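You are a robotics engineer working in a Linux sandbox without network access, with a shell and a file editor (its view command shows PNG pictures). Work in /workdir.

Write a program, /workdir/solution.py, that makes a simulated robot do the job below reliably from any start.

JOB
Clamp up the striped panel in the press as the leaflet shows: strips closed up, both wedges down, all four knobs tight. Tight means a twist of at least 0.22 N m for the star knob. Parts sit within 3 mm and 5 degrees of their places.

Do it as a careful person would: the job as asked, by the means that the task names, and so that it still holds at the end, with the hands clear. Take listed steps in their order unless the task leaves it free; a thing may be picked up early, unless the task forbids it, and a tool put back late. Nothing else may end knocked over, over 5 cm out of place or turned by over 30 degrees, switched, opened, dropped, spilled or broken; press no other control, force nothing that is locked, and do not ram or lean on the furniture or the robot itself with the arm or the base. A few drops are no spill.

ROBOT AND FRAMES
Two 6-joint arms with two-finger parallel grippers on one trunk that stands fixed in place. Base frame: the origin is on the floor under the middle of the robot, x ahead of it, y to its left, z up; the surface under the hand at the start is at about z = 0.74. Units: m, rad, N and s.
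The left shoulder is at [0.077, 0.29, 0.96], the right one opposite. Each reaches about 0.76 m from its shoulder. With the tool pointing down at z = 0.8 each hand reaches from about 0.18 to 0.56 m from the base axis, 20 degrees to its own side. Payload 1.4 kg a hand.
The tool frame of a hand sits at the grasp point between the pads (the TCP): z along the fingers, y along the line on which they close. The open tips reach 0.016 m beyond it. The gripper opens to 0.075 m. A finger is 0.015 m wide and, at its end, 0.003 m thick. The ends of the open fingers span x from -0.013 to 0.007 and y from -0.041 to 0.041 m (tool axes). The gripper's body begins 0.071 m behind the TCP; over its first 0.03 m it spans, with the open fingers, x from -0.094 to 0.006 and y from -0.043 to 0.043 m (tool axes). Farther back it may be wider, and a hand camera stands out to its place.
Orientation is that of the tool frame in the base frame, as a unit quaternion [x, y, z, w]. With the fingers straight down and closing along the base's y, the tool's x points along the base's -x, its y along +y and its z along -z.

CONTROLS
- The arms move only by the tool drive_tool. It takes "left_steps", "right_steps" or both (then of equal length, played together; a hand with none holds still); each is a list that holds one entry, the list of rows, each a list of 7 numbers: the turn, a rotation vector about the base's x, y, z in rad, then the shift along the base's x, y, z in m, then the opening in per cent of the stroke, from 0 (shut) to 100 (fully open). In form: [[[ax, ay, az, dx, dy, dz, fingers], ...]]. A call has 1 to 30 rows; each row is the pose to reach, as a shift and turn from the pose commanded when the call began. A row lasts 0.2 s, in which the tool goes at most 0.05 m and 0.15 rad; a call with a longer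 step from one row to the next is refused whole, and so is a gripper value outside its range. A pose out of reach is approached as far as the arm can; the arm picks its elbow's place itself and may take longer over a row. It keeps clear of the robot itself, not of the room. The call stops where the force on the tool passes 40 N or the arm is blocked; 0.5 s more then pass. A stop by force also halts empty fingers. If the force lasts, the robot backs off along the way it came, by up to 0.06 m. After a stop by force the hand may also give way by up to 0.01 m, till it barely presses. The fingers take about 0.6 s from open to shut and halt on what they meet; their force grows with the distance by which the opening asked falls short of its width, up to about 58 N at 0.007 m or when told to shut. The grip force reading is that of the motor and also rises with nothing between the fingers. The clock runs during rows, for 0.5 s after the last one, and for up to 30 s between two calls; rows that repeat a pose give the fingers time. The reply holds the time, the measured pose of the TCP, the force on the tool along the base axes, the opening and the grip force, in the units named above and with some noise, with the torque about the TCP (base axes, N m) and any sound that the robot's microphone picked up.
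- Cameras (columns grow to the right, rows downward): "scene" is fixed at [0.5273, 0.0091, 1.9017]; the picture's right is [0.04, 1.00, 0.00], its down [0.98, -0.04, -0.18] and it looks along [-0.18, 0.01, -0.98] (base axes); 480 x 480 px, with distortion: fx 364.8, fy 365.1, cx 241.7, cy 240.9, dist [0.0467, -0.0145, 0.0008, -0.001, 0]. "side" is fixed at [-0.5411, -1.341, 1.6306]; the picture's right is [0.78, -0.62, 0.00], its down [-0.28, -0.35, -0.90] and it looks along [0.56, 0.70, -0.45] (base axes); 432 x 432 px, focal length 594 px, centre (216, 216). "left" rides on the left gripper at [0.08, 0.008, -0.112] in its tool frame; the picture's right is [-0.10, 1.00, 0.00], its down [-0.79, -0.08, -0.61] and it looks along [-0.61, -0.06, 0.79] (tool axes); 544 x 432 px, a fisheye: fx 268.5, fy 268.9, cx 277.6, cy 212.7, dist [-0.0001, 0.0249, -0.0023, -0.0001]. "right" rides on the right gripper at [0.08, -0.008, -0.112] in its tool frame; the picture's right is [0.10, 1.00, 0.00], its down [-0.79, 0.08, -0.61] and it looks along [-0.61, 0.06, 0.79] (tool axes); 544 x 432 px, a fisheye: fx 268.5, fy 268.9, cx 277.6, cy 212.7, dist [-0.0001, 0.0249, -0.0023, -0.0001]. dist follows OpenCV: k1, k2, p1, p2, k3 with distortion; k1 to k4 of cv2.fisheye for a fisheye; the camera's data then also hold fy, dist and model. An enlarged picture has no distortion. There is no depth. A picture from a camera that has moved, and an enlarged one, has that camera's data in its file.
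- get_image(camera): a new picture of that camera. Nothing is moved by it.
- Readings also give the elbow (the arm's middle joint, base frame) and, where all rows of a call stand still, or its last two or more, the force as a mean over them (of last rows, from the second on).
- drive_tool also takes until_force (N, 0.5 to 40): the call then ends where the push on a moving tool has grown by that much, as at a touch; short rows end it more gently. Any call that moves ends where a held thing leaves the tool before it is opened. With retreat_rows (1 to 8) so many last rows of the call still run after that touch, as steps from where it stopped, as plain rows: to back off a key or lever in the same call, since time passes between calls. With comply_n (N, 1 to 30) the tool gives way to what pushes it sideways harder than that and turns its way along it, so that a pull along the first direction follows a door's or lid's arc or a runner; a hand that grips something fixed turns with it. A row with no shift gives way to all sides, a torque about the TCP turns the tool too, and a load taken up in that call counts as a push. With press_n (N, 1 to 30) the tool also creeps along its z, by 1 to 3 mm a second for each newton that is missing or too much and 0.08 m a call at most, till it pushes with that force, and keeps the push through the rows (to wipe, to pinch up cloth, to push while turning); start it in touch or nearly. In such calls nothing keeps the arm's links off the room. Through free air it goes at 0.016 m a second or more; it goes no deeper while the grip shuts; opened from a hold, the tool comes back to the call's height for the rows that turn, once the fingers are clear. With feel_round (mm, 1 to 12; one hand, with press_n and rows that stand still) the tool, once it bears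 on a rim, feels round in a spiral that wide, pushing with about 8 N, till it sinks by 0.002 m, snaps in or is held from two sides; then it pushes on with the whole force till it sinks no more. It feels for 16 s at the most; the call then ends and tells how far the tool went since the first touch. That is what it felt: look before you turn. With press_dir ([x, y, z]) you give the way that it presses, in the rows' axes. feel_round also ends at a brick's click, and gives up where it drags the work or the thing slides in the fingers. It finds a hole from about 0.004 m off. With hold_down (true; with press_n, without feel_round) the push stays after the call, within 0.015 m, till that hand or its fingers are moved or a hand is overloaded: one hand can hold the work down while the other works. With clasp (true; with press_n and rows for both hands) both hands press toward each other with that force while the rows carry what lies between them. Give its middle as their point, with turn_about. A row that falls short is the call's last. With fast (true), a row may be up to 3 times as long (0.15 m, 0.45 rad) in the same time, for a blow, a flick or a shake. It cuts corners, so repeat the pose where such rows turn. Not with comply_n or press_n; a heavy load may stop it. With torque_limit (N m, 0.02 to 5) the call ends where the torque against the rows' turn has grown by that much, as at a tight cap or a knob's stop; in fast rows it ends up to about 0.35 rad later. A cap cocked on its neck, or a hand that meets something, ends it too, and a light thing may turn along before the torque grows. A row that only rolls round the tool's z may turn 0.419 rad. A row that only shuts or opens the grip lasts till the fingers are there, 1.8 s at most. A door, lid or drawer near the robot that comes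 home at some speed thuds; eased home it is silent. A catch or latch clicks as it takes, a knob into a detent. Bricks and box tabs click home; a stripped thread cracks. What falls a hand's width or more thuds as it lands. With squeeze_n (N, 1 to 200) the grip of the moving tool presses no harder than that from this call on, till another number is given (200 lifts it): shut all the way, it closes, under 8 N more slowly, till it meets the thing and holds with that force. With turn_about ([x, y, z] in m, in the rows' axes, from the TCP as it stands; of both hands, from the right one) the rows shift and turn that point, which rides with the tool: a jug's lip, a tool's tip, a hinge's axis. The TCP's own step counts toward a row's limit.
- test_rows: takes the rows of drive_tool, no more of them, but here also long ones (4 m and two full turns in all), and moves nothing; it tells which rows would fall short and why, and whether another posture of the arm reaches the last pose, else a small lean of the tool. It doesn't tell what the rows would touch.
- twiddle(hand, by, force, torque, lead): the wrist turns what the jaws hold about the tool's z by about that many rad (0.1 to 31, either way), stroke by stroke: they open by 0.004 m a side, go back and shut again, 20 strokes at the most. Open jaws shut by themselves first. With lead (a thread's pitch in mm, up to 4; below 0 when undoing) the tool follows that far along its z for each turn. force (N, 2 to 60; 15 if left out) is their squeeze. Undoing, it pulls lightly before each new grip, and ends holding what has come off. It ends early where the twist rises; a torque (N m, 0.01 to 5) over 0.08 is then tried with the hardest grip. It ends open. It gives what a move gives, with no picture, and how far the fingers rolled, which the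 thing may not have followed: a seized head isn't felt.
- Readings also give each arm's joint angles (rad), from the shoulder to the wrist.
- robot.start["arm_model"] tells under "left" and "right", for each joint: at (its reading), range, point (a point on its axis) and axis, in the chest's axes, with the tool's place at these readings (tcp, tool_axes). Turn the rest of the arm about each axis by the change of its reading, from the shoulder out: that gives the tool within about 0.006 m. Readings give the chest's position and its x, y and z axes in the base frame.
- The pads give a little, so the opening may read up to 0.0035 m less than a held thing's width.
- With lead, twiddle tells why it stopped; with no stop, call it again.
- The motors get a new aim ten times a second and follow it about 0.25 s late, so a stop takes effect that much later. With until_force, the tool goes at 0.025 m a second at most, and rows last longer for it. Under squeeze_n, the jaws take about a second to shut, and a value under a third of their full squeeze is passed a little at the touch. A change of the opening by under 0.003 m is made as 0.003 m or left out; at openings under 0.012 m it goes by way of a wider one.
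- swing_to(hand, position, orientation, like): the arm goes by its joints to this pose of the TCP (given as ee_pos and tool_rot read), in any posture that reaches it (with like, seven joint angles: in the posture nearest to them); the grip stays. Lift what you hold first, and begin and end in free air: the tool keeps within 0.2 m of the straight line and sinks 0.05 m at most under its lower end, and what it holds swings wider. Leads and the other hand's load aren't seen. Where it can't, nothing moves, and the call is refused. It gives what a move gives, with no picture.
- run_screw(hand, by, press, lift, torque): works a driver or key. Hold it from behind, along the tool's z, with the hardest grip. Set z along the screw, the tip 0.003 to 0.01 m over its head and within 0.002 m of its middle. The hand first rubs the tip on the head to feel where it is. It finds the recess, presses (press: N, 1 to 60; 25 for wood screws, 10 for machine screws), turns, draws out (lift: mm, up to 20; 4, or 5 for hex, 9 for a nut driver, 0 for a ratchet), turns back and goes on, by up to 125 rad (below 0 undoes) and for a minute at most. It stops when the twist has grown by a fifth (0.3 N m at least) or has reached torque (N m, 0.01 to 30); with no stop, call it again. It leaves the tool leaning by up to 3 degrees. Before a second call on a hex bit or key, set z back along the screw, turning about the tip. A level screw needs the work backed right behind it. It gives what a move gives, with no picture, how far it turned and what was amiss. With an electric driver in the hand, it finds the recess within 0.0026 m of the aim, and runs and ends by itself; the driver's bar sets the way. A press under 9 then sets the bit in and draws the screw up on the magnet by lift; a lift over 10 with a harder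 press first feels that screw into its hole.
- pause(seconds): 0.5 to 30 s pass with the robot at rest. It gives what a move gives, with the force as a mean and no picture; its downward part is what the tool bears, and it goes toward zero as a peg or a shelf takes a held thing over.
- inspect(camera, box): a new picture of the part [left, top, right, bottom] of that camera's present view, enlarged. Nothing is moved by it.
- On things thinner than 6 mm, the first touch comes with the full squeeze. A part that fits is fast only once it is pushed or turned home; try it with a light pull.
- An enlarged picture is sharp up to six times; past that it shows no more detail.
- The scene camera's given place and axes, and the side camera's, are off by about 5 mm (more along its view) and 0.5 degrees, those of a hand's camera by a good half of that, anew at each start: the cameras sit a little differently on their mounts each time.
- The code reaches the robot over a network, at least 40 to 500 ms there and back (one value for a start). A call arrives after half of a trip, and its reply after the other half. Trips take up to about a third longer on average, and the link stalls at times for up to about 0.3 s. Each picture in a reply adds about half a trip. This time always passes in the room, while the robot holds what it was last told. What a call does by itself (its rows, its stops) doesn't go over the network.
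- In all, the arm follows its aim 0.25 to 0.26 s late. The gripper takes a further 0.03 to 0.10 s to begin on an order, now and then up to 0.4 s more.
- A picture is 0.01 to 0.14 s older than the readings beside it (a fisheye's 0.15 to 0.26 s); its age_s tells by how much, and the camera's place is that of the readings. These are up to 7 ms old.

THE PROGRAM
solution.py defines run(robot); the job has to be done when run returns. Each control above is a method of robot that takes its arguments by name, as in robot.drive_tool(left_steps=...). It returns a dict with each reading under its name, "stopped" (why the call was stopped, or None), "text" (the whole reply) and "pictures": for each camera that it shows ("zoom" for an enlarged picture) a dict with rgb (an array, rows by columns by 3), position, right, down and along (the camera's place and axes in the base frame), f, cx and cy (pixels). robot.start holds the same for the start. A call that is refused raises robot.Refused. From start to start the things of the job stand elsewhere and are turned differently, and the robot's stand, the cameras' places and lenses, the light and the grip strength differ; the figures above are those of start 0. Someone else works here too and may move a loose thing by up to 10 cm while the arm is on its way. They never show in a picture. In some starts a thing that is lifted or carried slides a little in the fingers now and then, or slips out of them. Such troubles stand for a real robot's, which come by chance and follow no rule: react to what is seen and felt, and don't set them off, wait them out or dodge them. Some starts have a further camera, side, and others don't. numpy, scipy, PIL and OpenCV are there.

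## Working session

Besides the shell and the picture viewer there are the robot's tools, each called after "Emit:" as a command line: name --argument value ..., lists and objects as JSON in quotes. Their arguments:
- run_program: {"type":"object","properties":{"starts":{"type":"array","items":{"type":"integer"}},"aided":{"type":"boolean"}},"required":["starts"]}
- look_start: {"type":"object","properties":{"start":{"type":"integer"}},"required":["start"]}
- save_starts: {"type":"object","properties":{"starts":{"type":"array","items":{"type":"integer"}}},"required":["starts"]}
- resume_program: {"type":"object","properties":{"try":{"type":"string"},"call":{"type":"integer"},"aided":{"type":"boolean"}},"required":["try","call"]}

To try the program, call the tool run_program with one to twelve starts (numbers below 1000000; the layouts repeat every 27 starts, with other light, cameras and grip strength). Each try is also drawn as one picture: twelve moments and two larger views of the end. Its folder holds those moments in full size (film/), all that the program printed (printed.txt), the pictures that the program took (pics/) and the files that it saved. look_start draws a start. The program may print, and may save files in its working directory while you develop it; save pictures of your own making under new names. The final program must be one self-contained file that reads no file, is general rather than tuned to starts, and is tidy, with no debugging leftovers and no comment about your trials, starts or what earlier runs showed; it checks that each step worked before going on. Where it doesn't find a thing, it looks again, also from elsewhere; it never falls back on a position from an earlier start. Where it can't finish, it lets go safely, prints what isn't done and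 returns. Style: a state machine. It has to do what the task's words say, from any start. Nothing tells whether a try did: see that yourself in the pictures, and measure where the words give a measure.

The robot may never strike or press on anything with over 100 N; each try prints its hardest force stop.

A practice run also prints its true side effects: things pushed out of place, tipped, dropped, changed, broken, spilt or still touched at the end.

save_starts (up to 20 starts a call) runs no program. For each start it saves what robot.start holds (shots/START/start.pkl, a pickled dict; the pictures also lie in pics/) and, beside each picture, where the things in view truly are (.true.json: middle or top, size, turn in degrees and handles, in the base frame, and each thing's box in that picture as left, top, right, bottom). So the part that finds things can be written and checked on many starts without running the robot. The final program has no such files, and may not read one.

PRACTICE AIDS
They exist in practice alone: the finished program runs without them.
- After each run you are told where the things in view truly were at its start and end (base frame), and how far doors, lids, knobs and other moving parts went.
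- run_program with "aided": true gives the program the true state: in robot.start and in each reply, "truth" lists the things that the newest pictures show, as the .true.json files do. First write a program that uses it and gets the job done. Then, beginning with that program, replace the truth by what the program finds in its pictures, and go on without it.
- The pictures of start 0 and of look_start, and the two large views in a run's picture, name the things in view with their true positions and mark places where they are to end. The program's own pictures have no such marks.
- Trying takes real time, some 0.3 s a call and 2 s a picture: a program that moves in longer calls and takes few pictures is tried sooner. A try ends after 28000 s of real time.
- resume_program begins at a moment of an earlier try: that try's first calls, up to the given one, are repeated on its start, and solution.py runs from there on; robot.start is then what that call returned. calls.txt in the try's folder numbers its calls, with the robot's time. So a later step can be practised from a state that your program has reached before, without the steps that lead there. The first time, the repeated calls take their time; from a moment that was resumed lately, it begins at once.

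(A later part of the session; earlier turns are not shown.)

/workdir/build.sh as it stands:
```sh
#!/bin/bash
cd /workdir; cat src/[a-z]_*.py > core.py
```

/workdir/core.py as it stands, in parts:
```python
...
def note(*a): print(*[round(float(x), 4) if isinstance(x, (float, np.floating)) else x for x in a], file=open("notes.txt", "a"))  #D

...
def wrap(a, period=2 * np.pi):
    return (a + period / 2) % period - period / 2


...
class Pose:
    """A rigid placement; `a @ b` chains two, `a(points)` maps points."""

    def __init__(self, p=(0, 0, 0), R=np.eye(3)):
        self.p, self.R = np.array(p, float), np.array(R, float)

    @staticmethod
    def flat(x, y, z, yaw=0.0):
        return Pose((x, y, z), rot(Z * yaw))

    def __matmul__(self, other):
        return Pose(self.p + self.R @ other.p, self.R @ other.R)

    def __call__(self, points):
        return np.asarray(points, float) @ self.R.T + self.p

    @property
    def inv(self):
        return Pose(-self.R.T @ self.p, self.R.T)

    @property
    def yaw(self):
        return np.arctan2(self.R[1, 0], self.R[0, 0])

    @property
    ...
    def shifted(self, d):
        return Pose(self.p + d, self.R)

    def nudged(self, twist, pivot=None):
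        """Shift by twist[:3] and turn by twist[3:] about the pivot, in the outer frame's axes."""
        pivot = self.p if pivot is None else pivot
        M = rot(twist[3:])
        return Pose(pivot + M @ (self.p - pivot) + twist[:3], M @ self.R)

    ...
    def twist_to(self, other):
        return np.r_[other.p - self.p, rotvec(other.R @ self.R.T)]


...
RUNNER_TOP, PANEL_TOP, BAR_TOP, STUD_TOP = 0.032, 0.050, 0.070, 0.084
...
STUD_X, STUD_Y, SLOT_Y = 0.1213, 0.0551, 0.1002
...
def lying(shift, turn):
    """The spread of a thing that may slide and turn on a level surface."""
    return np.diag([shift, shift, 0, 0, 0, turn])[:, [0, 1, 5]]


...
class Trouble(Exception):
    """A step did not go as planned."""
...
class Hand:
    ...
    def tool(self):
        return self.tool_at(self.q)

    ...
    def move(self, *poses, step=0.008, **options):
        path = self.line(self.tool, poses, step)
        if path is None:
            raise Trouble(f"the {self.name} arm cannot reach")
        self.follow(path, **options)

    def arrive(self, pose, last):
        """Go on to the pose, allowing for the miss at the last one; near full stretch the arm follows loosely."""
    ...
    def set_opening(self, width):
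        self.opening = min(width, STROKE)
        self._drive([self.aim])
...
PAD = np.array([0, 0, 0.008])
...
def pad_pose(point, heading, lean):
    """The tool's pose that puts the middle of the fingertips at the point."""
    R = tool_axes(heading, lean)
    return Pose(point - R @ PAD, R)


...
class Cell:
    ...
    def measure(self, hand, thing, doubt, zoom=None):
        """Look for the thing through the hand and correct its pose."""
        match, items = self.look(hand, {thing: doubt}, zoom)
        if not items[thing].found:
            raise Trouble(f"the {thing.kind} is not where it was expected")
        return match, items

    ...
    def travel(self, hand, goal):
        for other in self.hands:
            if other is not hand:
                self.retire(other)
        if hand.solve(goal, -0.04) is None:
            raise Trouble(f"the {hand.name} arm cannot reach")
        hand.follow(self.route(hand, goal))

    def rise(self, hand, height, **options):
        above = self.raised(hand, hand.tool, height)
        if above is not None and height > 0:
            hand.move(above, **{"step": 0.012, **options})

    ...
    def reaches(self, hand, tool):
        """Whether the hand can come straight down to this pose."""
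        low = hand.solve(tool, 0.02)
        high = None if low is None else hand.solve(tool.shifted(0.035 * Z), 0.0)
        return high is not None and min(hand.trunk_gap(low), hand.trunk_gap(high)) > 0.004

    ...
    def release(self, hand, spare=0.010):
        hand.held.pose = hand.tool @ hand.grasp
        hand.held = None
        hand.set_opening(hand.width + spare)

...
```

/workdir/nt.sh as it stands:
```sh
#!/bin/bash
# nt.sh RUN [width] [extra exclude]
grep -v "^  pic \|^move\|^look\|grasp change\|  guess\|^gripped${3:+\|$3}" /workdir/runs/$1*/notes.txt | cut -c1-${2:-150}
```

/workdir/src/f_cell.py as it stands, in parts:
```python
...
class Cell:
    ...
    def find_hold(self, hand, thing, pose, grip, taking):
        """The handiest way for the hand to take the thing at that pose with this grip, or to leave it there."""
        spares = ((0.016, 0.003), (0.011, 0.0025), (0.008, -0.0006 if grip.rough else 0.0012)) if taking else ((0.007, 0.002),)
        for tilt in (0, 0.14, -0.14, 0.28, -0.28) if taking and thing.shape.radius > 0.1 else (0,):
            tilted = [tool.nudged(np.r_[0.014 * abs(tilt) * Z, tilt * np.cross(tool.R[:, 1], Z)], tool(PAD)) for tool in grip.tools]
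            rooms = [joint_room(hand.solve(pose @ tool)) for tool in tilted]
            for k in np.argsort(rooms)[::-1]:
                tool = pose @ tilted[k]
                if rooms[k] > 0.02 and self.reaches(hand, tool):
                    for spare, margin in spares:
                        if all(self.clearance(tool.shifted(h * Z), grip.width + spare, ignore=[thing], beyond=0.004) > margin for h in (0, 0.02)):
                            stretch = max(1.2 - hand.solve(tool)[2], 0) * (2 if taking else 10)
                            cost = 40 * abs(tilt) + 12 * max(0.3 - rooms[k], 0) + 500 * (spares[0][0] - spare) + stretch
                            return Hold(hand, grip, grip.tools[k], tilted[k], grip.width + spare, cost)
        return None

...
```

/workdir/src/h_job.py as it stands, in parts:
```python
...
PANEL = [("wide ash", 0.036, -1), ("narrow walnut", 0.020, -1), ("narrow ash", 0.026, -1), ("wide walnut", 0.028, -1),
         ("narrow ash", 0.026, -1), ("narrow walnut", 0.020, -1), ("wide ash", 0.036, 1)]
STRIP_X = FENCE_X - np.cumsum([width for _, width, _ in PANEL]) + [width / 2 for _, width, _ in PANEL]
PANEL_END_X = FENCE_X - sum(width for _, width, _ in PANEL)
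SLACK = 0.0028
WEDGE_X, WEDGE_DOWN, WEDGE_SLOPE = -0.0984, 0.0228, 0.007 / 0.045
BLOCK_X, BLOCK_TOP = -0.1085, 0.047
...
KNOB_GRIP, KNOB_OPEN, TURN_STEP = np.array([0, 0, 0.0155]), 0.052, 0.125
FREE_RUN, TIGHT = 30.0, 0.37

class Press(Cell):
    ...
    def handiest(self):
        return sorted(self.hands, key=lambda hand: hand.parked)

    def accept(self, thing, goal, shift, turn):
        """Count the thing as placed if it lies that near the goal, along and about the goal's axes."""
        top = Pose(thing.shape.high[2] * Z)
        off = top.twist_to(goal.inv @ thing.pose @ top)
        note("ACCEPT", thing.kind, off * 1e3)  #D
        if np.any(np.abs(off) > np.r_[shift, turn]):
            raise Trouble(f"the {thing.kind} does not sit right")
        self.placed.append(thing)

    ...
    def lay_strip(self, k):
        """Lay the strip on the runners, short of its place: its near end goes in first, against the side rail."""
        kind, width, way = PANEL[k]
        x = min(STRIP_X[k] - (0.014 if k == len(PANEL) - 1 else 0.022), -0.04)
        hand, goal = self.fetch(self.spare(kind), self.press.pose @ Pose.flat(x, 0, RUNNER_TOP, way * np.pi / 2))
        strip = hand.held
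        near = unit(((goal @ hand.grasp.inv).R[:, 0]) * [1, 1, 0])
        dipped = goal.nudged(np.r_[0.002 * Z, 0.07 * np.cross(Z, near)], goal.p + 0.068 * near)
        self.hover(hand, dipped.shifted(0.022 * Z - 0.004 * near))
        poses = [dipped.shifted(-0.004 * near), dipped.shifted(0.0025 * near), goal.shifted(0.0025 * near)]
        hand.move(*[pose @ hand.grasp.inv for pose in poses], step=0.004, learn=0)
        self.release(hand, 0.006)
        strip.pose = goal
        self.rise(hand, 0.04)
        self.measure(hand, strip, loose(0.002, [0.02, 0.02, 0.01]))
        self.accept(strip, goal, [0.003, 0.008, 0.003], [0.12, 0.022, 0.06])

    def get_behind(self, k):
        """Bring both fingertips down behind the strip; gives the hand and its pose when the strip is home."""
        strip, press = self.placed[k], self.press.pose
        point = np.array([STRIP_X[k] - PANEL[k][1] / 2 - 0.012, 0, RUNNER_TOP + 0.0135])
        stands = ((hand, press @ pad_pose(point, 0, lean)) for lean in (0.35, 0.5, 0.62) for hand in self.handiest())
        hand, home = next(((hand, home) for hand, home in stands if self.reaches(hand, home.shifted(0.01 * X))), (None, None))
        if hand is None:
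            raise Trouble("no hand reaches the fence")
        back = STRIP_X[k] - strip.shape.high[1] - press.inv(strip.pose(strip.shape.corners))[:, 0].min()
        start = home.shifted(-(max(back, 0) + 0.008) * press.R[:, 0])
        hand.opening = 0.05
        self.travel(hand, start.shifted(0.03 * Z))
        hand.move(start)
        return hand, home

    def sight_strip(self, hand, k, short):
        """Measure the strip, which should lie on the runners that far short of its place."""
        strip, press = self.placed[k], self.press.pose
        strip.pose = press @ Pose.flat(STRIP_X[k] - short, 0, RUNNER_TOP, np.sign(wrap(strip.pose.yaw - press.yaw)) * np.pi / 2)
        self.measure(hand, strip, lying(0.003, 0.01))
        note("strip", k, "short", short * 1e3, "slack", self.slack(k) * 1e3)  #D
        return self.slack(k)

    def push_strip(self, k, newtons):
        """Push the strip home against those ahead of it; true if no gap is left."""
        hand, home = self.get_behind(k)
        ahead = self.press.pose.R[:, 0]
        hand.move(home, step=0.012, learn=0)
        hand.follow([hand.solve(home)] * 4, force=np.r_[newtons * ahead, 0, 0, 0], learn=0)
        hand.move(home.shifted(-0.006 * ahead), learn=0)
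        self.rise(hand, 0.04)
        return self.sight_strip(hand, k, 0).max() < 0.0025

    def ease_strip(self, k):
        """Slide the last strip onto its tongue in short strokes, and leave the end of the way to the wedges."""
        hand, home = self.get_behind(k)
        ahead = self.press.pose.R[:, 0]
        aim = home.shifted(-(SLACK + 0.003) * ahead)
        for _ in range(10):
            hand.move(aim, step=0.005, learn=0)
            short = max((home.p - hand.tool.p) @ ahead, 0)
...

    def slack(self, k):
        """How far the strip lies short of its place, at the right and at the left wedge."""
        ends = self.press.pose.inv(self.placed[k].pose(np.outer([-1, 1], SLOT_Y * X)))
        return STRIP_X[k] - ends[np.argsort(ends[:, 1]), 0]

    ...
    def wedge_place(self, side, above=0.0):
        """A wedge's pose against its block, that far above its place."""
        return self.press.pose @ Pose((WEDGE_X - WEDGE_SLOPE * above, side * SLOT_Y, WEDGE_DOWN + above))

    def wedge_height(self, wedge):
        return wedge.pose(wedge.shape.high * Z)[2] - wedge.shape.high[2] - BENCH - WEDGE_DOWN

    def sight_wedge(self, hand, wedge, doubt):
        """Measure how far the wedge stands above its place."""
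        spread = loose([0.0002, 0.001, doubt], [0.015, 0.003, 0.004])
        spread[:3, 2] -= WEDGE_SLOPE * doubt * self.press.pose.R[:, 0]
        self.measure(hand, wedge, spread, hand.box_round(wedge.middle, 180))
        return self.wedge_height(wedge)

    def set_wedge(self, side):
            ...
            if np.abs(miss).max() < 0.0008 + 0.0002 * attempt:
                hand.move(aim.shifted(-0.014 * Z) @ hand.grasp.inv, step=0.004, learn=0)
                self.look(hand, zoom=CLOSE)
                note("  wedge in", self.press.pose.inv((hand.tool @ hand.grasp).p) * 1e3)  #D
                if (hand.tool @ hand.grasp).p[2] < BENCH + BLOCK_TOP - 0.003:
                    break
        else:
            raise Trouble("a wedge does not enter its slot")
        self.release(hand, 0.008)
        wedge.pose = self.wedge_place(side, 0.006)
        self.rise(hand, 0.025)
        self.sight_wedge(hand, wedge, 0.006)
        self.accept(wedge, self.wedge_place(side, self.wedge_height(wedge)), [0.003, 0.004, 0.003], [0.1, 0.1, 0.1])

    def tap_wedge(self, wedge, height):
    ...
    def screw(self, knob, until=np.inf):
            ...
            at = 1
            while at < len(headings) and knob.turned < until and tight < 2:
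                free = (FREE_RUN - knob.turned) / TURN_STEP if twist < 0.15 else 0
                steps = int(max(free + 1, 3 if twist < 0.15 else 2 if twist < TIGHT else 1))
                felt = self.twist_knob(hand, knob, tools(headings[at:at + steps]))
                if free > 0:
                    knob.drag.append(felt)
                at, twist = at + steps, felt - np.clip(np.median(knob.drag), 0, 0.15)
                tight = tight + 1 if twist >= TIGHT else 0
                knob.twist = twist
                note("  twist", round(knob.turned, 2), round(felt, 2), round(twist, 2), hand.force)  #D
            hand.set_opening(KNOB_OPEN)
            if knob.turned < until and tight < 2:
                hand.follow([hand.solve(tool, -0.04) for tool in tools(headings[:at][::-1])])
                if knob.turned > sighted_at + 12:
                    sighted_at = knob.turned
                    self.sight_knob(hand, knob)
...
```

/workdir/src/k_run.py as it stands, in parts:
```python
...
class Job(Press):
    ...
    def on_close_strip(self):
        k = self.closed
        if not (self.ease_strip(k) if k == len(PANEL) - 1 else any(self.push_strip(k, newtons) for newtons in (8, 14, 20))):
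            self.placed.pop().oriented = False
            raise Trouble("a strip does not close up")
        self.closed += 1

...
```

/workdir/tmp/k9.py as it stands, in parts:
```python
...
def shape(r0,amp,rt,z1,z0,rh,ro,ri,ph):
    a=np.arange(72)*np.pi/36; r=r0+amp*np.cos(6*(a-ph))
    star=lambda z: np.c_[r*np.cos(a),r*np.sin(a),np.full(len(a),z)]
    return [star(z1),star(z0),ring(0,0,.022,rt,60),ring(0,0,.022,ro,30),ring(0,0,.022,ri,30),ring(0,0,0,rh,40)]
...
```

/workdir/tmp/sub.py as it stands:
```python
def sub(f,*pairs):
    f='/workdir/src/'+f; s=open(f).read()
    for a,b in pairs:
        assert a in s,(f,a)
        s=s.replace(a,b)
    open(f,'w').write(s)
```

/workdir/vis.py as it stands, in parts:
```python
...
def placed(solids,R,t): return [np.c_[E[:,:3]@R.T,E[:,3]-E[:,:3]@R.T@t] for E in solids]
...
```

View /workdir/start0/pics/000_scene.png

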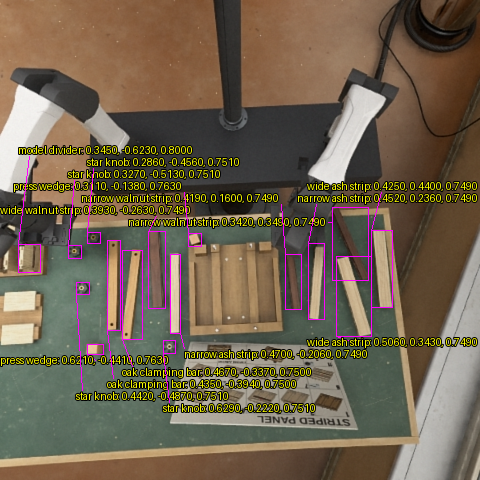

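```bash
cd /workdir; rm -rf tmp/src_v2; cp -r src tmp/src_v2; cd tmp; cat sub.py; python - <<'E'
from sub import sub
import re
s=open('../src/h_job.py').read()
a=s.index('    def get_behind'); b=s.index('    def slack(self')
s=s[:a]+'''    def get_behind(self, k):
        """Bring both fingertips down behind the strip; gives the hand and its pose when the strip is home."""
        strip, press = self.placed[k], self.press.pose
        point = np.array([STRIP_X[k] - PANEL[k][1] / 2 - 0.012, 0, RUNNER_TOP + 0.0135])
        stands = ((hand, press @ pad_pose(point, 0, lean)) for lean in (0.35, 0.5, 0.62) for hand in self.handiest())
        hand, home = next(((hand, home) for hand, home in stands if self.reaches(hand, home.shifted(0.01 * X))), (None, None))
        if hand is None:
            raise Trouble("no hand reaches the fence")
        back = STRIP_X[k] - strip.shape.high[1] - press.inv(strip.pose(strip.shape.corners))[:, 0].min()
        start = home.shifted(-(max(back, 0) + 0.008) * press.R[:, 0])
        hand.opening = 0.05
        self.travel(hand, start.shifted(0.03 * Z))
        hand.move(start)
        return hand, home

    def sight_strips(self, hand, k, short):
        """Measure the strip, which should lie about that far short of its place and have pushed on those ahead."""
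        press, ahead = self.press.pose, self.press.pose.R[:, 0]
        for j, strip in enumerate(self.placed[:k + 1]):
            x = STRIP_X[j] - (short if j == k else min(short, self.slack(j).mean()))
            strip.pose = press @ Pose.flat(x, 0, RUNNER_TOP, np.sign(wrap(strip.pose.yaw - press.yaw)) * np.pi / 2)
        self.measure(hand, strip, lying(0.003, 0.01))
        note("strip", k, "short", short * 1e3, "slack", self.slack(k) * 1e3, np.array([self.slack(j).mean() for j in range(k)]) * 1e3)  #D
        return self.slack(k)

    def close_strip(self, k):
        """Push the strip onto those ahead in short strokes; the panel's last way to the fence is left to the wedges."""
        hand, home = self.get_behind(k)
        ahead, (short, leeway) = self.press.pose.R[:, 0], SHORT[k]
        aim = home.shifted(-(short + max(0.0035 - leeway, 0)) * ahead)
        for _ in range(10):
            hand.move(aim, step=0.006, learn=0)
            felt = max((home.p - hand.tool.p) @ ahead, 0)
            hand.move(aim.shifted(-0.012 * ahead), step=0.012, learn=0)
            right, left = self.sight_strips(hand, k, felt)
            if max(right, left) < short + leeway:
                break
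            skew_by = np.clip((right - left) / (2 * SLOT_Y), -0.015, 0.015)
            aim = aim.nudged(0.6 * np.r_[max((right + left) / 2 - short, 0) * ahead, skew_by * Z], aim(PAD))
        self.rise(hand, 0.04)
        return self.sight_strips(hand, k, (right + left) / 2).max() < short + leeway + 0.001

'''+s[b:]
open('../src/h_job.py','w').write(s)
sub('h_job.py',
('SLACK = 0.0028\n','''# How far short of its place each strip is left until the wedges go in, and by how much more it may be.
SHORT = [(0.008, 0.003)] * 4 + [(0.007, 0.002), (0.0038, 0.001), (0.0026, 0.0007)]
'''),
('x = min(STRIP_X[k] - (0.014 if k == len(PANEL) - 1 else 0.022), -0.04)','x = min(STRIP_X[k] - (0.017 if k == len(PANEL) - 1 else 0.025), -0.04)'),
('press, ahead = self.press.pose, self.press.pose.R[:, 0]\n        for j','press = self.press.pose\n        for j'),
('''        self.release(hand, 0.008)
        wedge.pose = self.wedge_place(side, 0.006)
        self.rise(hand, 0.025)
        self.sight_wedge(hand, wedge, 0.006)
        self.accept(wedge, self.wedge_place(side, self.wedge_height(wedge)), [0.003, 0.004, 0.003], [0.1, 0.1, 0.1])
''','''        grip = hand.grasp.inv
        self.release(hand, 0.008)
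        wedge.pose = self.wedge_place(side, 0.008)
        for attempt in range(4):
            self.rise(hand, 0.025)
            place = self.wedge_place(side, self.sight_wedge(hand, wedge, 0.005))
            if self.sits(wedge, place, [0.003, 0.0014, 0.003], [0.04, 0.1, 0.06]) or attempt == 3:
                break
            self.straighten(hand, place @ grip)
            wedge.pose = place
        self.accept(wedge, place, [0.003, 0.003, 0.003], [0.08, 0.1, 0.08])

    def straighten(self, hand, tool):
        """Shut the fingers on a thing that stands loosely, which brings it into line with them, and let go again."""
        opening = hand.opening
        hand.move(tool.shifted(0.008 * Z))
        hand.arrive(tool, tool.shifted(0.008 * Z))
        hand.set_opening(0)
        hand.set_opening(opening)
'''),
('''    def accept(self, thing, goal, shift, turn):
        """Count the thing as placed if it lies that near the goal, along and about the goal's axes."""
        top = Pose(thing.shape.high[2] * Z)
        off = top.twist_to(goal.inv @ thing.pose @ top)
        note("ACCEPT", thing.kind, off * 1e3)  #D
        if np.any(np.abs(off) > np.r_[shift, turn]):
''','''    @staticmethod
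    def sits(thing, goal, shift, turn):
        """Whether the thing's top lies that near to where it belongs, along and about the goal's axes."""
        top = Pose(thing.shape.high[2] * Z)
        off = top.twist_to(goal.inv @ thing.pose @ top)
        note("SITS", thing.kind, np.round(off * 1e3, 1).tolist())  #D
        return np.all(np.abs(off) <= np.r_[shift, turn])

    def accept(self, thing, goal, shift, turn):
        if not self.sits(thing, goal, shift, turn):
'''),
('FREE_RUN, TIGHT = 30.0, 0.37','FREE_RUN, TIGHT = 34.0, 0.37'),
('tight = tight + 1 if twist >= TIGHT else 0','tight = tight + 1 + (twist >= 1.5 * TIGHT) if twist >= TIGHT else 0'),
)
sub('k_run.py',
('''        k = self.closed
        if not (self.ease_strip(k) if k == len(PANEL) - 1 else any(self.push_strip(k, newtons) for newtons in (8, 14, 20))):
''','''        if not self.close_strip(self.closed):
'''))
E
cd ..; ./build.sh; echo "031_start3/ck_47.pkl" > tmp/resume.txt; echo SET_BAR > tmp/halt.txt
```

```text
def sub(f,*pairs):
    f='/workdir/src/'+f; s=open(f).read()
    for a,b in pairs:
        assert a in s,(f,a)
        s=s.replace(a,b)
    open(f,'w').write(s)
```

Emit:
resume_program --try "031_start3" --call 47 --aided true

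```text
start 3: the program ran to its end; ended at 424 s after 213 calls; force stops 0; side effects: none; picture: runs/044_start3/film.png
truly, at the start (base frame, m): wide ash strip middle [0.475, 0.296, 0.749], turned 0.0 degrees; narrow walnut strip middle [0.465, 0.482, 0.749], turned 175.0 degrees; narrow ash strip middle [0.489, -0.21, 0.749], turned 0.0 degrees; wide walnut strip middle [0.475, -0.271, 0.749], turned -1.0 degrees; narrow ash strip middle [0.482, 0.235, 0.749], turned 0.0 degrees; narrow walnut strip middle [0.45, 0.16, 0.749], turned -1.0 degrees; wide ash strip middle [0.475, 0.419, 0.749], turned -180.0 degrees; press wedge middle [0.706, -0.332, 0.763], turned 164.0 degrees; oak clamping bar middle [0.485, -0.336, 0.75], turned -90.0 degrees; press wedge middle [0.635, -0.465, 0.763], turned -31.0 degrees; oak clamping bar middle [0.485, -0.394, 0.75], turned -90.0 degrees; star knob middle [0.314, -0.353, 0.751], turned 82.0 degrees; star knob middle [0.422, -0.491, 0.751], turned -149.0 degrees; star knob middle [0.334, -0.455, 0.751], turned -92.0 degrees; star knob middle [0.692, -0.403, 0.751], turned -127.0 degrees; model divider middle [0.395, -0.623, 0.8], turned -90.0 degrees
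truly, at the end (base frame, m): wide ash strip middle [0.601, -0.021, 0.781], turned -90.0 degrees; narrow walnut strip middle [0.474, -0.02, 0.781], turned 90.0 degrees; narrow ash strip middle [0.551, -0.02, 0.781], turned 90.0 degrees; wide walnut strip middle [0.523, -0.021, 0.781], turned 90.0 degrees; narrow ash strip middle [0.496, -0.021, 0.781], turned -90.0 degrees; narrow walnut strip middle [0.574, -0.02, 0.781], turned -90.0 degrees; wide ash strip middle [0.475, 0.419, 0.749], turned -180.0 degrees; press wedge middle [0.706, -0.332, 0.763], turned 164.0 degrees; oak clamping bar middle [0.485, -0.336, 0.75], turned -90.0 degrees; press wedge middle [0.635, -0.465, 0.763], turned -31.0 degrees; oak clamping bar middle [0.485, -0.394, 0.75], turned -90.0 degrees; star knob middle [0.314, -0.353, 0.751], turned 82.0 degrees; star knob middle [0.422, -0.491, 0.751], turned -149.0 degrees; star knob middle [0.334, -0.455, 0.751], turned -92.0 degrees; star knob middle [0.692, -0.403, 0.751], turned -127.0 degrees; model divider middle [0.395, -0.623, 0.8], turned -90.0 degrees
not done: no way to bring a wide ash to its place
```

```bash
cd /workdir; ./nt.sh 044 150 "STATE\|FETCH\|^pick\|GROOVE\|ratio"
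```

```text
strip 0 short 10.8956 slack [13.05 12.45] []
strip 0 short 5.6609 slack [6.97 7.54] []
strip 0 short 7.2535 slack [6.96 7.  ] []
SITS narrow walnut [-1.9, 3.0, -0.3, -1.2, -2.0, -1.8]
strip 1 short 9.4884 slack [6.86 6.87] [6.44]
strip 1 short 6.8657 slack [6.56 6.45] [6.41]
SITS narrow ash [-0.2, 1.6, 1.3, -0.5, 6.9, -11.3]
strip 2 short 9.2002 slack [10.21  9.07] [6.95 8.28]
strip 2 short 9.6403 slack [10.07  8.93] [6.88 8.96]
SITS wide walnut [-1.7, -3.1, 0.2, 1.7, -12.6, 11.7]
strip 3 short 13.1058 slack [11.02  9.9 ] [7.03 9.1  9.77]
strip 3 short 9.0197 slack [10.63  9.74] [7.38 9.05 9.63]
strip 3 short 10.1828 slack [10.79  9.85] [7.39 9.3  9.64]
SITS narrow ash [-1.1, 3.8, 2.0, -6.9, 11.2, 10.9]
strip 4 short 9.5854 slack [10.93 11.14] [ 7.32  9.13  9.88 10.6 ]
strip 4 short 8.4485 slack [9.93 9.64] [7.25 8.37 9.15 9.25]
strip 4 short 9.1929 slack [9.24 9.2 ] [7.29 8.32 9.37 8.91]
strip 4 short 6.6381 slack [7.87 7.63] [6.87 7.08 7.43 7.31]
strip 4 short 7.7479 slack [8.  7.7] [7.33 7.45 7.89 7.6 ]
SITS narrow walnut [2.0, -3.7, 0.4, -4.8, -4.1, 11.3]
strip 5 short 10.1845 slack [8.33 7.62] [7.54 7.47 7.85 7.46 7.73]
strip 5 short 9.058 slack [7.94 7.27] [7.85 7.52 7.78 7.22 7.45]
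strip 5 short 8.0767 slack [7.58 7.27] [8.02 7.45 7.71 7.02 7.18]
strip 5 short 7.8764 slack [7.04 7.  ] [7.66 7.24 7.42 6.58 6.84]
strip 5 short 7.0633 slack [6.69 6.7 ] [7.19 6.9  7.01 6.33 6.54]
strip 5 short 4.4984 slack [6.08 6.15] [5.39 5.15 5.4  5.43 5.77]
strip 5 short 4.6187 slack [6.2  5.96] [5.47 5.22 5.47 5.45 5.82]
strip 5 short 3.8184 slack [5.7  5.42] [4.6  4.41 4.63 4.78 5.18]
strip 5 short 2.4931 slack [5.09 4.24] [3.15 3.2  3.33 3.78 4.17]
strip 5 short 2.2103 slack [4.59 3.64] [3.   2.87 2.99 3.31 3.66]
strip 5 short 4.117 slack [4.96 4.1 ] [4.02 3.58 3.97 3.93 4.2 ]
TROUBLE no way to bring a wide ash to its place
SURVEY [('press', 0), ('leaflet', 0), ('bar', 2.0), ('bar', 1.9), ('wide ash', 1.9), ('knob', 1.8), ('knob', 1.7), ('knob', 1.7), ('knob', 1.3), ('wed
TROUBLE no way to bring a wide ash to its place
SURVEY [('press', 0), ('leaflet', 0), ('bar', 2.0), ('bar', 1.9), ('wide ash', 1.9), ('knob', 1.8), ('knob', 1.7), ('knob', 1.7), ('knob', 1.4), ('wed
TROUBLE no way to bring a wide ash to its place
SURVEY [('press', 0), ('leaflet', 0), ('bar', 2.0), ('bar', 1.9), ('wide ash', 1.9), ('knob', 1.8), ('knob', 1.7), ('knob', 1.7), ('knob', 1.4), ('wed
TROUBLE no way to bring a wide ash to its place
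SURVEY [('press', 0), ('leaflet', 0), ('bar', 2.0), ('bar', 1.9), ('wide ash', 1.9), ('knob', 1.8), ('knob', 1.7), ('knob', 1.7), ('knob', 1.4), ('wed
TROUBLE no way to bring a wide ash to its place
SURVEY [('press', 0), ('leaflet', 0), ('bar', 2.0), ('bar', 1.9), ('wide ash', 1.9), ('knob', 1.8), ('knob', 1.7), ('knob', 1.7), ('knob', 1.3), ('wed
TROUBLE no way to bring a wide ash to its place
```

```bash
cd /workdir; grep -n "^move\|^strip" runs/044_start3/notes.txt | awk '/strip 4 short 7.7479/{p=1} p' | head -60 | cut -c1-190 | sed 's/  */ /g' | tail -38
```

```text
193:move left 9 dq [ -2.67 -9.68 7.53 -13.29 -6.82 0.49] dp [ 2.01 -1.44 2.56] F [-5. 3.5 0. ] [-0.05 -0.04 -0.07] w 0.0272
194:move left 4 dq [-0.07 -1.95 8.21 -4.67 3.5 0.47] dp [-0.36 1.07 -1.1 ] F [-0.7 -0.1 -0.7] [-0.04 -0.04 -0.04] w 0.0332
199:move left 18 dq [-2.23 -5.6 5.4 -6.05 -0.03 -3.66] dp [1.07 0.6 1.32] F [0.3 0.2 0.4] [-0.01 0.08 -0.02] w 0.0502
200:move left 4 dq [ -1.83 -7.21 14.26 -10.12 0.02 -3.86] dp [-0.28 1.64 -0.09] F [-0.6 -0.2 1.3] [ 0.02 0.05 -0.04] w 0.0502
201:move left 5 dq [ 2.79 -3.21 10.26 1.43 -5.64 3.06] dp [-3.87 0.18 -1.3 ] F [-7.8 4.8 0. ] [-0.02 -0.07 0.07] w 0.0502
202:move left 1 dq [-6.13 13.08 -4.33 9.51 -3.78 1.87] dp [-0.69 3.79 -5.24] F [ 5.2 -3.3 -1.9] [ 0.01 0.07 -0.04] w 0.0502
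205:strip 5 short 10.1845 slack [8.33 7.62] [7.54 7.47 7.85 7.46 7.73]
206:move left 3 dq [ 8.74 0.44 -13.89 27.82 -5.77 5.01] dp [-5.24 -2.76 2.61] F [-5.2 2.7 2. ] [ 0.01 -0.04 0.06] w 0.0502
207:move left 1 dq [ -2.45 13.53 -14.51 15.54 3.54 2.26] dp [ 0.28 2.1 -2.94] F [ 1.3 0.1 -1.3] [-0.05 0.06 -0.08] w 0.0502
210:strip 5 short 9.058 slack [7.94 7.27] [7.85 7.52 7.78 7.22 7.45]
211:move left 3 dq [ 6.42 -7.52 -0.28 21.7 -13.57 0.89] dp [-6.55 -1.68 2.95] F [-5. 1.9 0.7] [0.02 0.01 0.02] w 0.0502
212:move left 1 dq [-2.93 3.7 -6.94 5.31 0.92 -3.07] dp [ 1.32 1.09 -0.04] F [ 2.2 -2.5 -0.8] [-0.03 0.04 -0.04] w 0.0502
215:strip 5 short 8.0767 slack [7.58 7.27] [8.02 7.45 7.71 7.02 7.18]
216:move left 3 dq [ 7.27 -4.58 -4.96 35.63 -12.88 2.18] dp [-8.52 -0.44 2.43] F [-7. 3.3 1.1] [-0.02 -0.09 0.02] w 0.0502
217:move left 1 dq [ -3.67 9.57 -13.77 23.34 -1.92 -0.08] dp [-1.08 2.95 -1.52] F [ 3.5 -2.4 -1.4] [ 0.02 0.08 -0.06] w 0.0502
220:strip 5 short 7.8764 slack [7.04 7. ] [7.66 7.24 7.42 6.58 6.84]
221:move left 3 dq [ 9.72 -7.37 -0.62 36. -8.78 -0.9 ] dp [-9.64 -0.05 2.64] F [-7. 3.8 1.7] [ 0.01 -0.08 0.03] w 0.0502
222:move left 1 dq [ -3.68 -1.39 -10.14 7.39 -3.41 0.41] dp [ 2.08 -0.25 3.15] F [ 6.1 -5.5 1. ] [ 0.04 0.1 -0.03] w 0.0502
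225:strip 5 short 7.0633 slack [6.69 6.7 ] [7.19 6.9 7.01 6.33 6.54]
226:move left 3 dq [10.22 -7.29 -7.66 39.92 -8.17 7.46] dp [-8.81 -1.42 4.37] F [-2.5 -0.5 2.2] [ 0.02 -0.02 0.05] w 0.0502
227:move left 1 dq [ 0.42 -6.3 -2.84 -2.5 2.07 4.84] dp [ 1.98 -1.85 3.88] F [ 6.1 -5.3 -0.3] [ 0.05 0.08 -0.06] w 0.0502
230:strip 5 short 4.4984 slack [6.08 6.15] [5.39 5.15 5.4 5.43 5.77]
231:move left 3 dq [ 10.01 -8.33 -3.79 40.97 -13.57 8.29] dp [-10.32 -1.23 3.8 ] F [-7.8 4.3 2. ] [ 0.02 -0.09 0.14] w 0.0502
232:move left 1 dq [ -1.72 3.56 -22.83 22.21 -6.67 3.42] dp [ 0.84 -1.31 3.71] F [ 5.5 -4.1 0.6] [ 0.02 0.09 -0.03] w 0.0502
235:strip 5 short 4.6187 slack [6.2 5.96] [5.47 5.22 5.47 5.45 5.82]
236:move left 3 dq [ 13.87 -4.31 -13.04 51.02 -6.01 8.51] dp [-10.89 -1.66 4.12] F [-10.1 5.2 4. ] [-0.07 -0.08 -0.05] w 0.0502
237:move left 1 dq [ -0.6 -2.49 -13.95 14.01 -7.85 1.11] dp [ 0.43 -1.86 4.46] F [ 5.2 -4.1 1.1] [ 0.06 0.09 -0.1 ] w 0.0502
240:strip 5 short 3.8184 slack [5.7 5.42] [4.6 4.41 4.63 4.78 5.18]
241:move left 3 dq [ 12.79 -10.63 -1.65 39.76 -7.94 3.67] dp [-10.62 -1.42 4.42] F [-6.7 3.5 1.2] [-0.03 0.01 0.08] w 0.0502
242:move left 1 dq [ -0.96 -1.58 -14.61 14.98 -9.44 -1.44] dp [ 0.24 -1.69 4.17] F [ 3.5 -1.7 0.4] [ 0.02 0.02 -0.07] w 0.0502
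245:strip 5 short 2.4931 slack [5.09 4.24] [3.15 3.2 3.33 3.78 4.17]
246:move left 3 dq [ 12.15 -15.39 7.27 32.77 -9.85 0.93] dp [-10.86 -1.1 4.52] F [-7.4 3.5 2.3] [-0.04 -0.09 0.09] w 0.0502
247:move left 1 dq [ -1.97 -7.2 -4.39 7.08 -10.93 -0.52] dp [ 0.07 -1.24 4.36] F [ 4.7 -3.4 0.8] [ 0.08 0.09 -0.04] w 0.0502
250:strip 5 short 2.2103 slack [4.59 3.64] [3. 2.87 2.99 3.31 3.66]
251:move left 4 dq [ 0.01 6.48 -6.32 2.24 1.34 -5.49] dp [ 0.53 0.11 -1.44] F [ 0.1 -0.4 -2. ] [-0.07 -0.03 -0.03] w 0.0502
254:strip 5 short 4.117 slack [4.96 4.1 ] [4.02 3.58 3.97 3.93 4.2 ]
259:move left 25 dq [ -9.67 -15.25 2.65 3. -0.49 -6.27] dp [-2.04 -1.7 1.8 ] F [0.7 1.8 2. ] [-0.05 0.08 0.04] w 0.0622
260:move right 4 dq [ 1.05 -3.16 -4.19 0.3 -0.23 0.78] dp [ 0.35 -0.67 1.42] F [ 0.3 -3.5 2.5] [ 0.04 0.05 -0.02] w 0.0622
```

```bash
cd /workdir/tmp; python - <<'E'
from sub import sub
sub('f_cell.py',('if taking else ((0.007, 0.002),)','if taking else ((0.007, 0.002), (0.003, 0.001))'))
sub('h_job.py',
('SHORT = [(0.008, 0.003)] * 4 + [(0.007, 0.002), (0.0038, 0.001), (0.0026, 0.0007)]','SHORT = [(0.008, 0.004)] * 4 + [(0.007, 0.002), (0.0043, 0.0012), (0.0024, 0.0007)]'),
('''        aim = home.shifted(-(short + max(0.0035 - leeway, 0)) * ahead)
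        for _ in range(10):
            hand.move(aim, step=0.006, learn=0)
''','''        aim, drag = home.shifted(-short * ahead), 0.4 * sum(strip.weight for strip in self.placed[:k])
        for _ in range(12):
            hand.move(aim, step=0.006, force=np.r_[drag * ahead, 0, 0, 0], learn=0)
'''),
('aim = aim.nudged(0.6 * np.r_[max((right + left) / 2 - short, 0) * ahead, skew_by * Z], aim(PAD))','aim = aim.nudged(0.8 * np.r_[max((right + left) / 2 - short, 0) * ahead, skew_by * Z], aim(PAD))'),
)
E
cd ..; ./build.sh; grep STATE runs/044_start3/notes.txt | tr '\n' ';' | cut -c1-600
```

```text
STATE CLOSE_STRIP 47 98.2;STATE LAY_STRIP 57 116.2;STATE CLOSE_STRIP 70 140.6;STATE LAY_STRIP 80 168.7;STATE CLOSE_STRIP 93 193.3;STATE LAY_STRIP 100 206.7;STATE CLOSE_STRIP 113 230.2;STATE LAY_STRIP 123 246.0;STATE CLOSE_STRIP 139 279.5;STATE LAY_STRIP 155 300.6;STATE CLOSE_STRIP 168 325.3;STATE LAY_STRIP 202 365.1;STATE RECOVER 202 365.1;STATE SURVEY 206 369.3;STATE LAY_STRIP 220 380.7;STATE RECOVER 220 380.7;STATE SURVEY 221 380.7;STATE LAY_STRIP 230 380.7;STATE RECOVER 230 380.7;STATE SURVEY 231 380.7;STATE LAY_STRIP 240 380.7;STATE RECOVER 240 380.7;STATE SURVEY 241 380.7;STATE LAY_STRIP 
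```

```bash
cd /workdir; echo "044_start3/ck_168.pkl" > tmp/resume.txt
```

```text
(no output)
```

Emit:
resume_program --try "044_start3" --call 168 --aided true

```text
start 3: the program ran to its end; ended at 521 s after 137 calls; force stops 0; side effects: none; picture: runs/045_start3/film.png
truly, at the start (base frame, m): wide ash strip middle [0.475, 0.296, 0.749], turned 0.0 degrees; narrow walnut strip middle [0.465, 0.482, 0.749], turned 175.0 degrees; narrow ash strip middle [0.489, -0.21, 0.749], turned 0.0 degrees; wide walnut strip middle [0.475, -0.271, 0.749], turned -1.0 degrees; narrow ash strip middle [0.482, 0.235, 0.749], turned 0.0 degrees; narrow walnut strip middle [0.45, 0.16, 0.749], turned -1.0 degrees; wide ash strip middle [0.475, 0.419, 0.749], turned -180.0 degrees; press wedge middle [0.706, -0.332, 0.763], turned 164.0 degrees; oak clamping bar middle [0.485, -0.336, 0.75], turned -90.0 degrees; press wedge middle [0.635, -0.465, 0.763], turned -31.0 degrees; oak clamping bar middle [0.485, -0.394, 0.75], turned -90.0 degrees; star knob middle [0.314, -0.353, 0.751], turned 82.0 degrees; star knob middle [0.422, -0.491, 0.751], turned -149.0 degrees; star knob middle [0.334, -0.455, 0.751], turned -92.0 degrees; star knob middle [0.692, -0.403, 0.751], turned -127.0 degrees; model divider middle [0.395, -0.623, 0.8], turned -90.0 degrees
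truly, at the end (base frame, m): wide ash strip middle [0.605, -0.02, 0.781], turned -90.0 degrees; narrow walnut strip middle [0.477, -0.021, 0.781], turned 90.0 degrees; narrow ash strip middle [0.554, -0.019, 0.781], turned 90.0 degrees; wide walnut strip middle [0.527, -0.02, 0.781], turned 90.0 degrees; narrow ash strip middle [0.5, -0.02, 0.781], turned -90.0 degrees; narrow walnut strip middle [0.577, -0.02, 0.781], turned -90.0 degrees; wide ash strip middle [0.449, -0.021, 0.781], turned 90.0 degrees; press wedge middle [0.417, -0.119, 0.785], turned -90.0 degrees; oak clamping bar middle [0.485, -0.336, 0.75], turned -90.0 degrees; press wedge middle [0.417, 0.081, 0.784], turned -90.0 degrees; oak clamping bar middle [0.485, -0.394, 0.75], turned -90.0 degrees; star knob middle [0.314, -0.353, 0.751], turned 82.0 degrees; star knob middle [0.422, -0.491, 0.751], turned -149.0 degrees; star knob middle [0.334, -0.455, 0.751], turned -92.0 degrees; star knob middle [0.692, -0.403, 0.751], turned -127.0 degrees; model divider middle [0.395, -0.623, 0.8], turned -90.0 degrees
```

```bash
cd /workdir; ./nt.sh 045 190 "^pick\|GROOVE\|ratio" | cut -c1-230
```

```text
STATE CLOSE_STRIP 168 325.7
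strip 5 short 4.1278 slack [6.66 5.75] [4.81 4.6  4.67 5.14 5.53]
strip 5 short 2.2969 slack [4.82 3.74] [2.94 2.79 2.85 3.16 3.45]
strip 5 short 4.2804 slack [5.16 3.89] [3.82 3.35 3.61 3.65 3.89]
STATE LAY_STRIP 178 340.2
FETCH wide ash left lean 0.15  cost 0.0 2.0435 [0.48 0.42 0.74] direct
SITS wide ash [1.3, -2.6, 1.4, 4.0, -4.6, 0.6]
STATE CLOSE_STRIP 191 364.3
strip 6 short 1.3041 slack [2.95 1.21] [1.88 1.38 1.47 1.36 1.44 1.48]
strip 6 short 2.0788 slack [2.77 1.6 ] [2.3  1.75 1.88 1.74 2.1  1.82]
STATE SET_WEDGE 198 376.9
FETCH wedge right lean 0.84  cost 0.5407 0.0 [ 0.71 -0.33  0.74] direct
  wedge miss [-0.37  0.05 -0.  ] [2.08 0.23 2.16 0.71]
  wedge in [-100.65  -99.08   40.44]
  retry wedge 0.6429 0.0531
SITS wedge [0.3, 2.5, 0.0, -18.4, 0.4, -4.9]
  retry wedge 0.6396 0.2054
SITS wedge [0.2, 1.7, 0.0, -38.7, -0.9, 0.2]
  retry wedge 0.6396 0.2052
SITS wedge [0.2, 1.4, 0.0, 18.4, 0.7, -1.5]
SITS wedge [0.2, 1.4, 0.0, 18.4, 0.7, -1.5]
STATE SET_WEDGE 238 432.9
FETCH wedge right lean 0.72  cost 0.1107 0.0 [ 0.64 -0.46  0.74] (array([ 0.57, -0.25,  0.74]), 0.7853981633974483)
FETCH wedge right lean 0.45  cost 0.0 0.8369 [ 0.57 -0.25  0.74] direct
  wedge miss [-0.17 -1.17  0.  ] [-0.15  3.03 -1.19  3.19]
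  wedge miss [0.37 0.51 0.  ] [-0.69  4.09 -0.88  4.68]
  wedge in [-99.07 102.52  39.98]
SITS wedge [-0.1, 2.5, 0.0, -16.1, -0.6, 0.1]
  retry wedge 0.6883 0.2288
SITS wedge [-0.0, 0.4, 0.0, 2.0, -0.2, -0.1]
SITS wedge [-0.0, 0.4, 0.0, 2.0, -0.2, -0.1]
STATE DRIVE_WEDGES 284 495.4
TRUTH  st[89,-1,41] st[61,0,41] st[38,1,41] st[11,0,41] st[-16,0,41] st[-39,-1,41] st[-67,-1,41] we[-98,-99,48] we[-98,101,45]
  tap -1.0 -> 2.1067 [-98.69 -98.29]
  tap -0.3 -> 4.9899 [-98.97 -98.29]
  tap 1.197 -> 1.837 [-98.7 -98.5]
  tap 1.547 -> 0.779 [-98.61 -98.45]
STATE SET_BAR 301 514.3
TRUTH  st[90,0,41] st[62,0,41] st[39,1,41] st[12,0,41] st[-15,0,41] st[-38,-1,41] st[-66,-1,41] we[-98,-99,45] we[-98,101,44]
TRUTH  st[90,0,41] st[62,0,41] st[39,1,41] st[12,0,41] st[-15,0,41] st[-38,-1,41] st[-66,-1,41] we[-98,-99,45] we[-98,101,44]
```

```bash
cd /workdir; grep -B3 "^  tap\|^SITS wedge" runs/045_start3/notes.txt | grep "pic\|tap\|SITS" | tr '\n' ' ' | cut -c1-900; cat ov.py
```

```text
  pic 61 SITS wedge [0.3, 2.5, 0.0, -18.4, 0.4, -4.9]   pic 62 SITS wedge [0.2, 1.7, 0.0, -38.7, -0.9, 0.2]   pic 63 SITS wedge [0.2, 1.4, 0.0, 18.4, 0.7, -1.5] SITS wedge [0.2, 1.4, 0.0, 18.4, 0.7, -1.5]   pic 73 SITS wedge [-0.1, 2.5, 0.0, -16.1, -0.6, 0.1]   pic 74 SITS wedge [-0.0, 0.4, 0.0, 2.0, -0.2, -0.1] SITS wedge [-0.0, 0.4, 0.0, 2.0, -0.2, -0.1]   pic 76   tap -1.0 -> 2.1067 [-98.69 -98.29]   pic 77   tap -0.3 -> 4.9899 [-98.97 -98.29]   pic 78   tap 1.197 -> 1.837 [-98.7 -98.5]   pic 79   tap 1.547 -> 0.779 [-98.61 -98.45] 
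import sys,cv2,glob,numpy as np
d=glob.glob('/workdir/runs/'+sys.argv[1]+'*')[0]; H=int(sys.argv[2]); ims=[]
for a in sys.argv[3:]:
    im=cv2.imread(f'{d}/m{int(a.rstrip("zw")):03d}.jpg')
    if a[-1]=='z': im=im[:,816:]
    if a[-1]=='w': im=im[:648,:816]
    ims.append(cv2.resize(im,None,fx=H/im.shape[0],fy=H/im.shape[0],interpolation=cv2.INTER_AREA))
rows=[[]]
for im in ims:
    if sum(x.shape[1] for x in rows[-1])+im.shape[1]>1640 and rows[-1]: rows.append([])
    rows[-1].append(im)
rows=[np.hstack(r) for r in rows]; W=max(r.shape[1] for r in rows)
cv2.imwrite('/workdir/tmp/a.jpg',np.vstack([np.pad(r,((0,0),(0,W-r.shape[1]),(0,0))) for r in rows]))
```

```bash
cd /workdir; python ov.py 045 400 62z 76z 77z 79z
```

```text
(no output)
```

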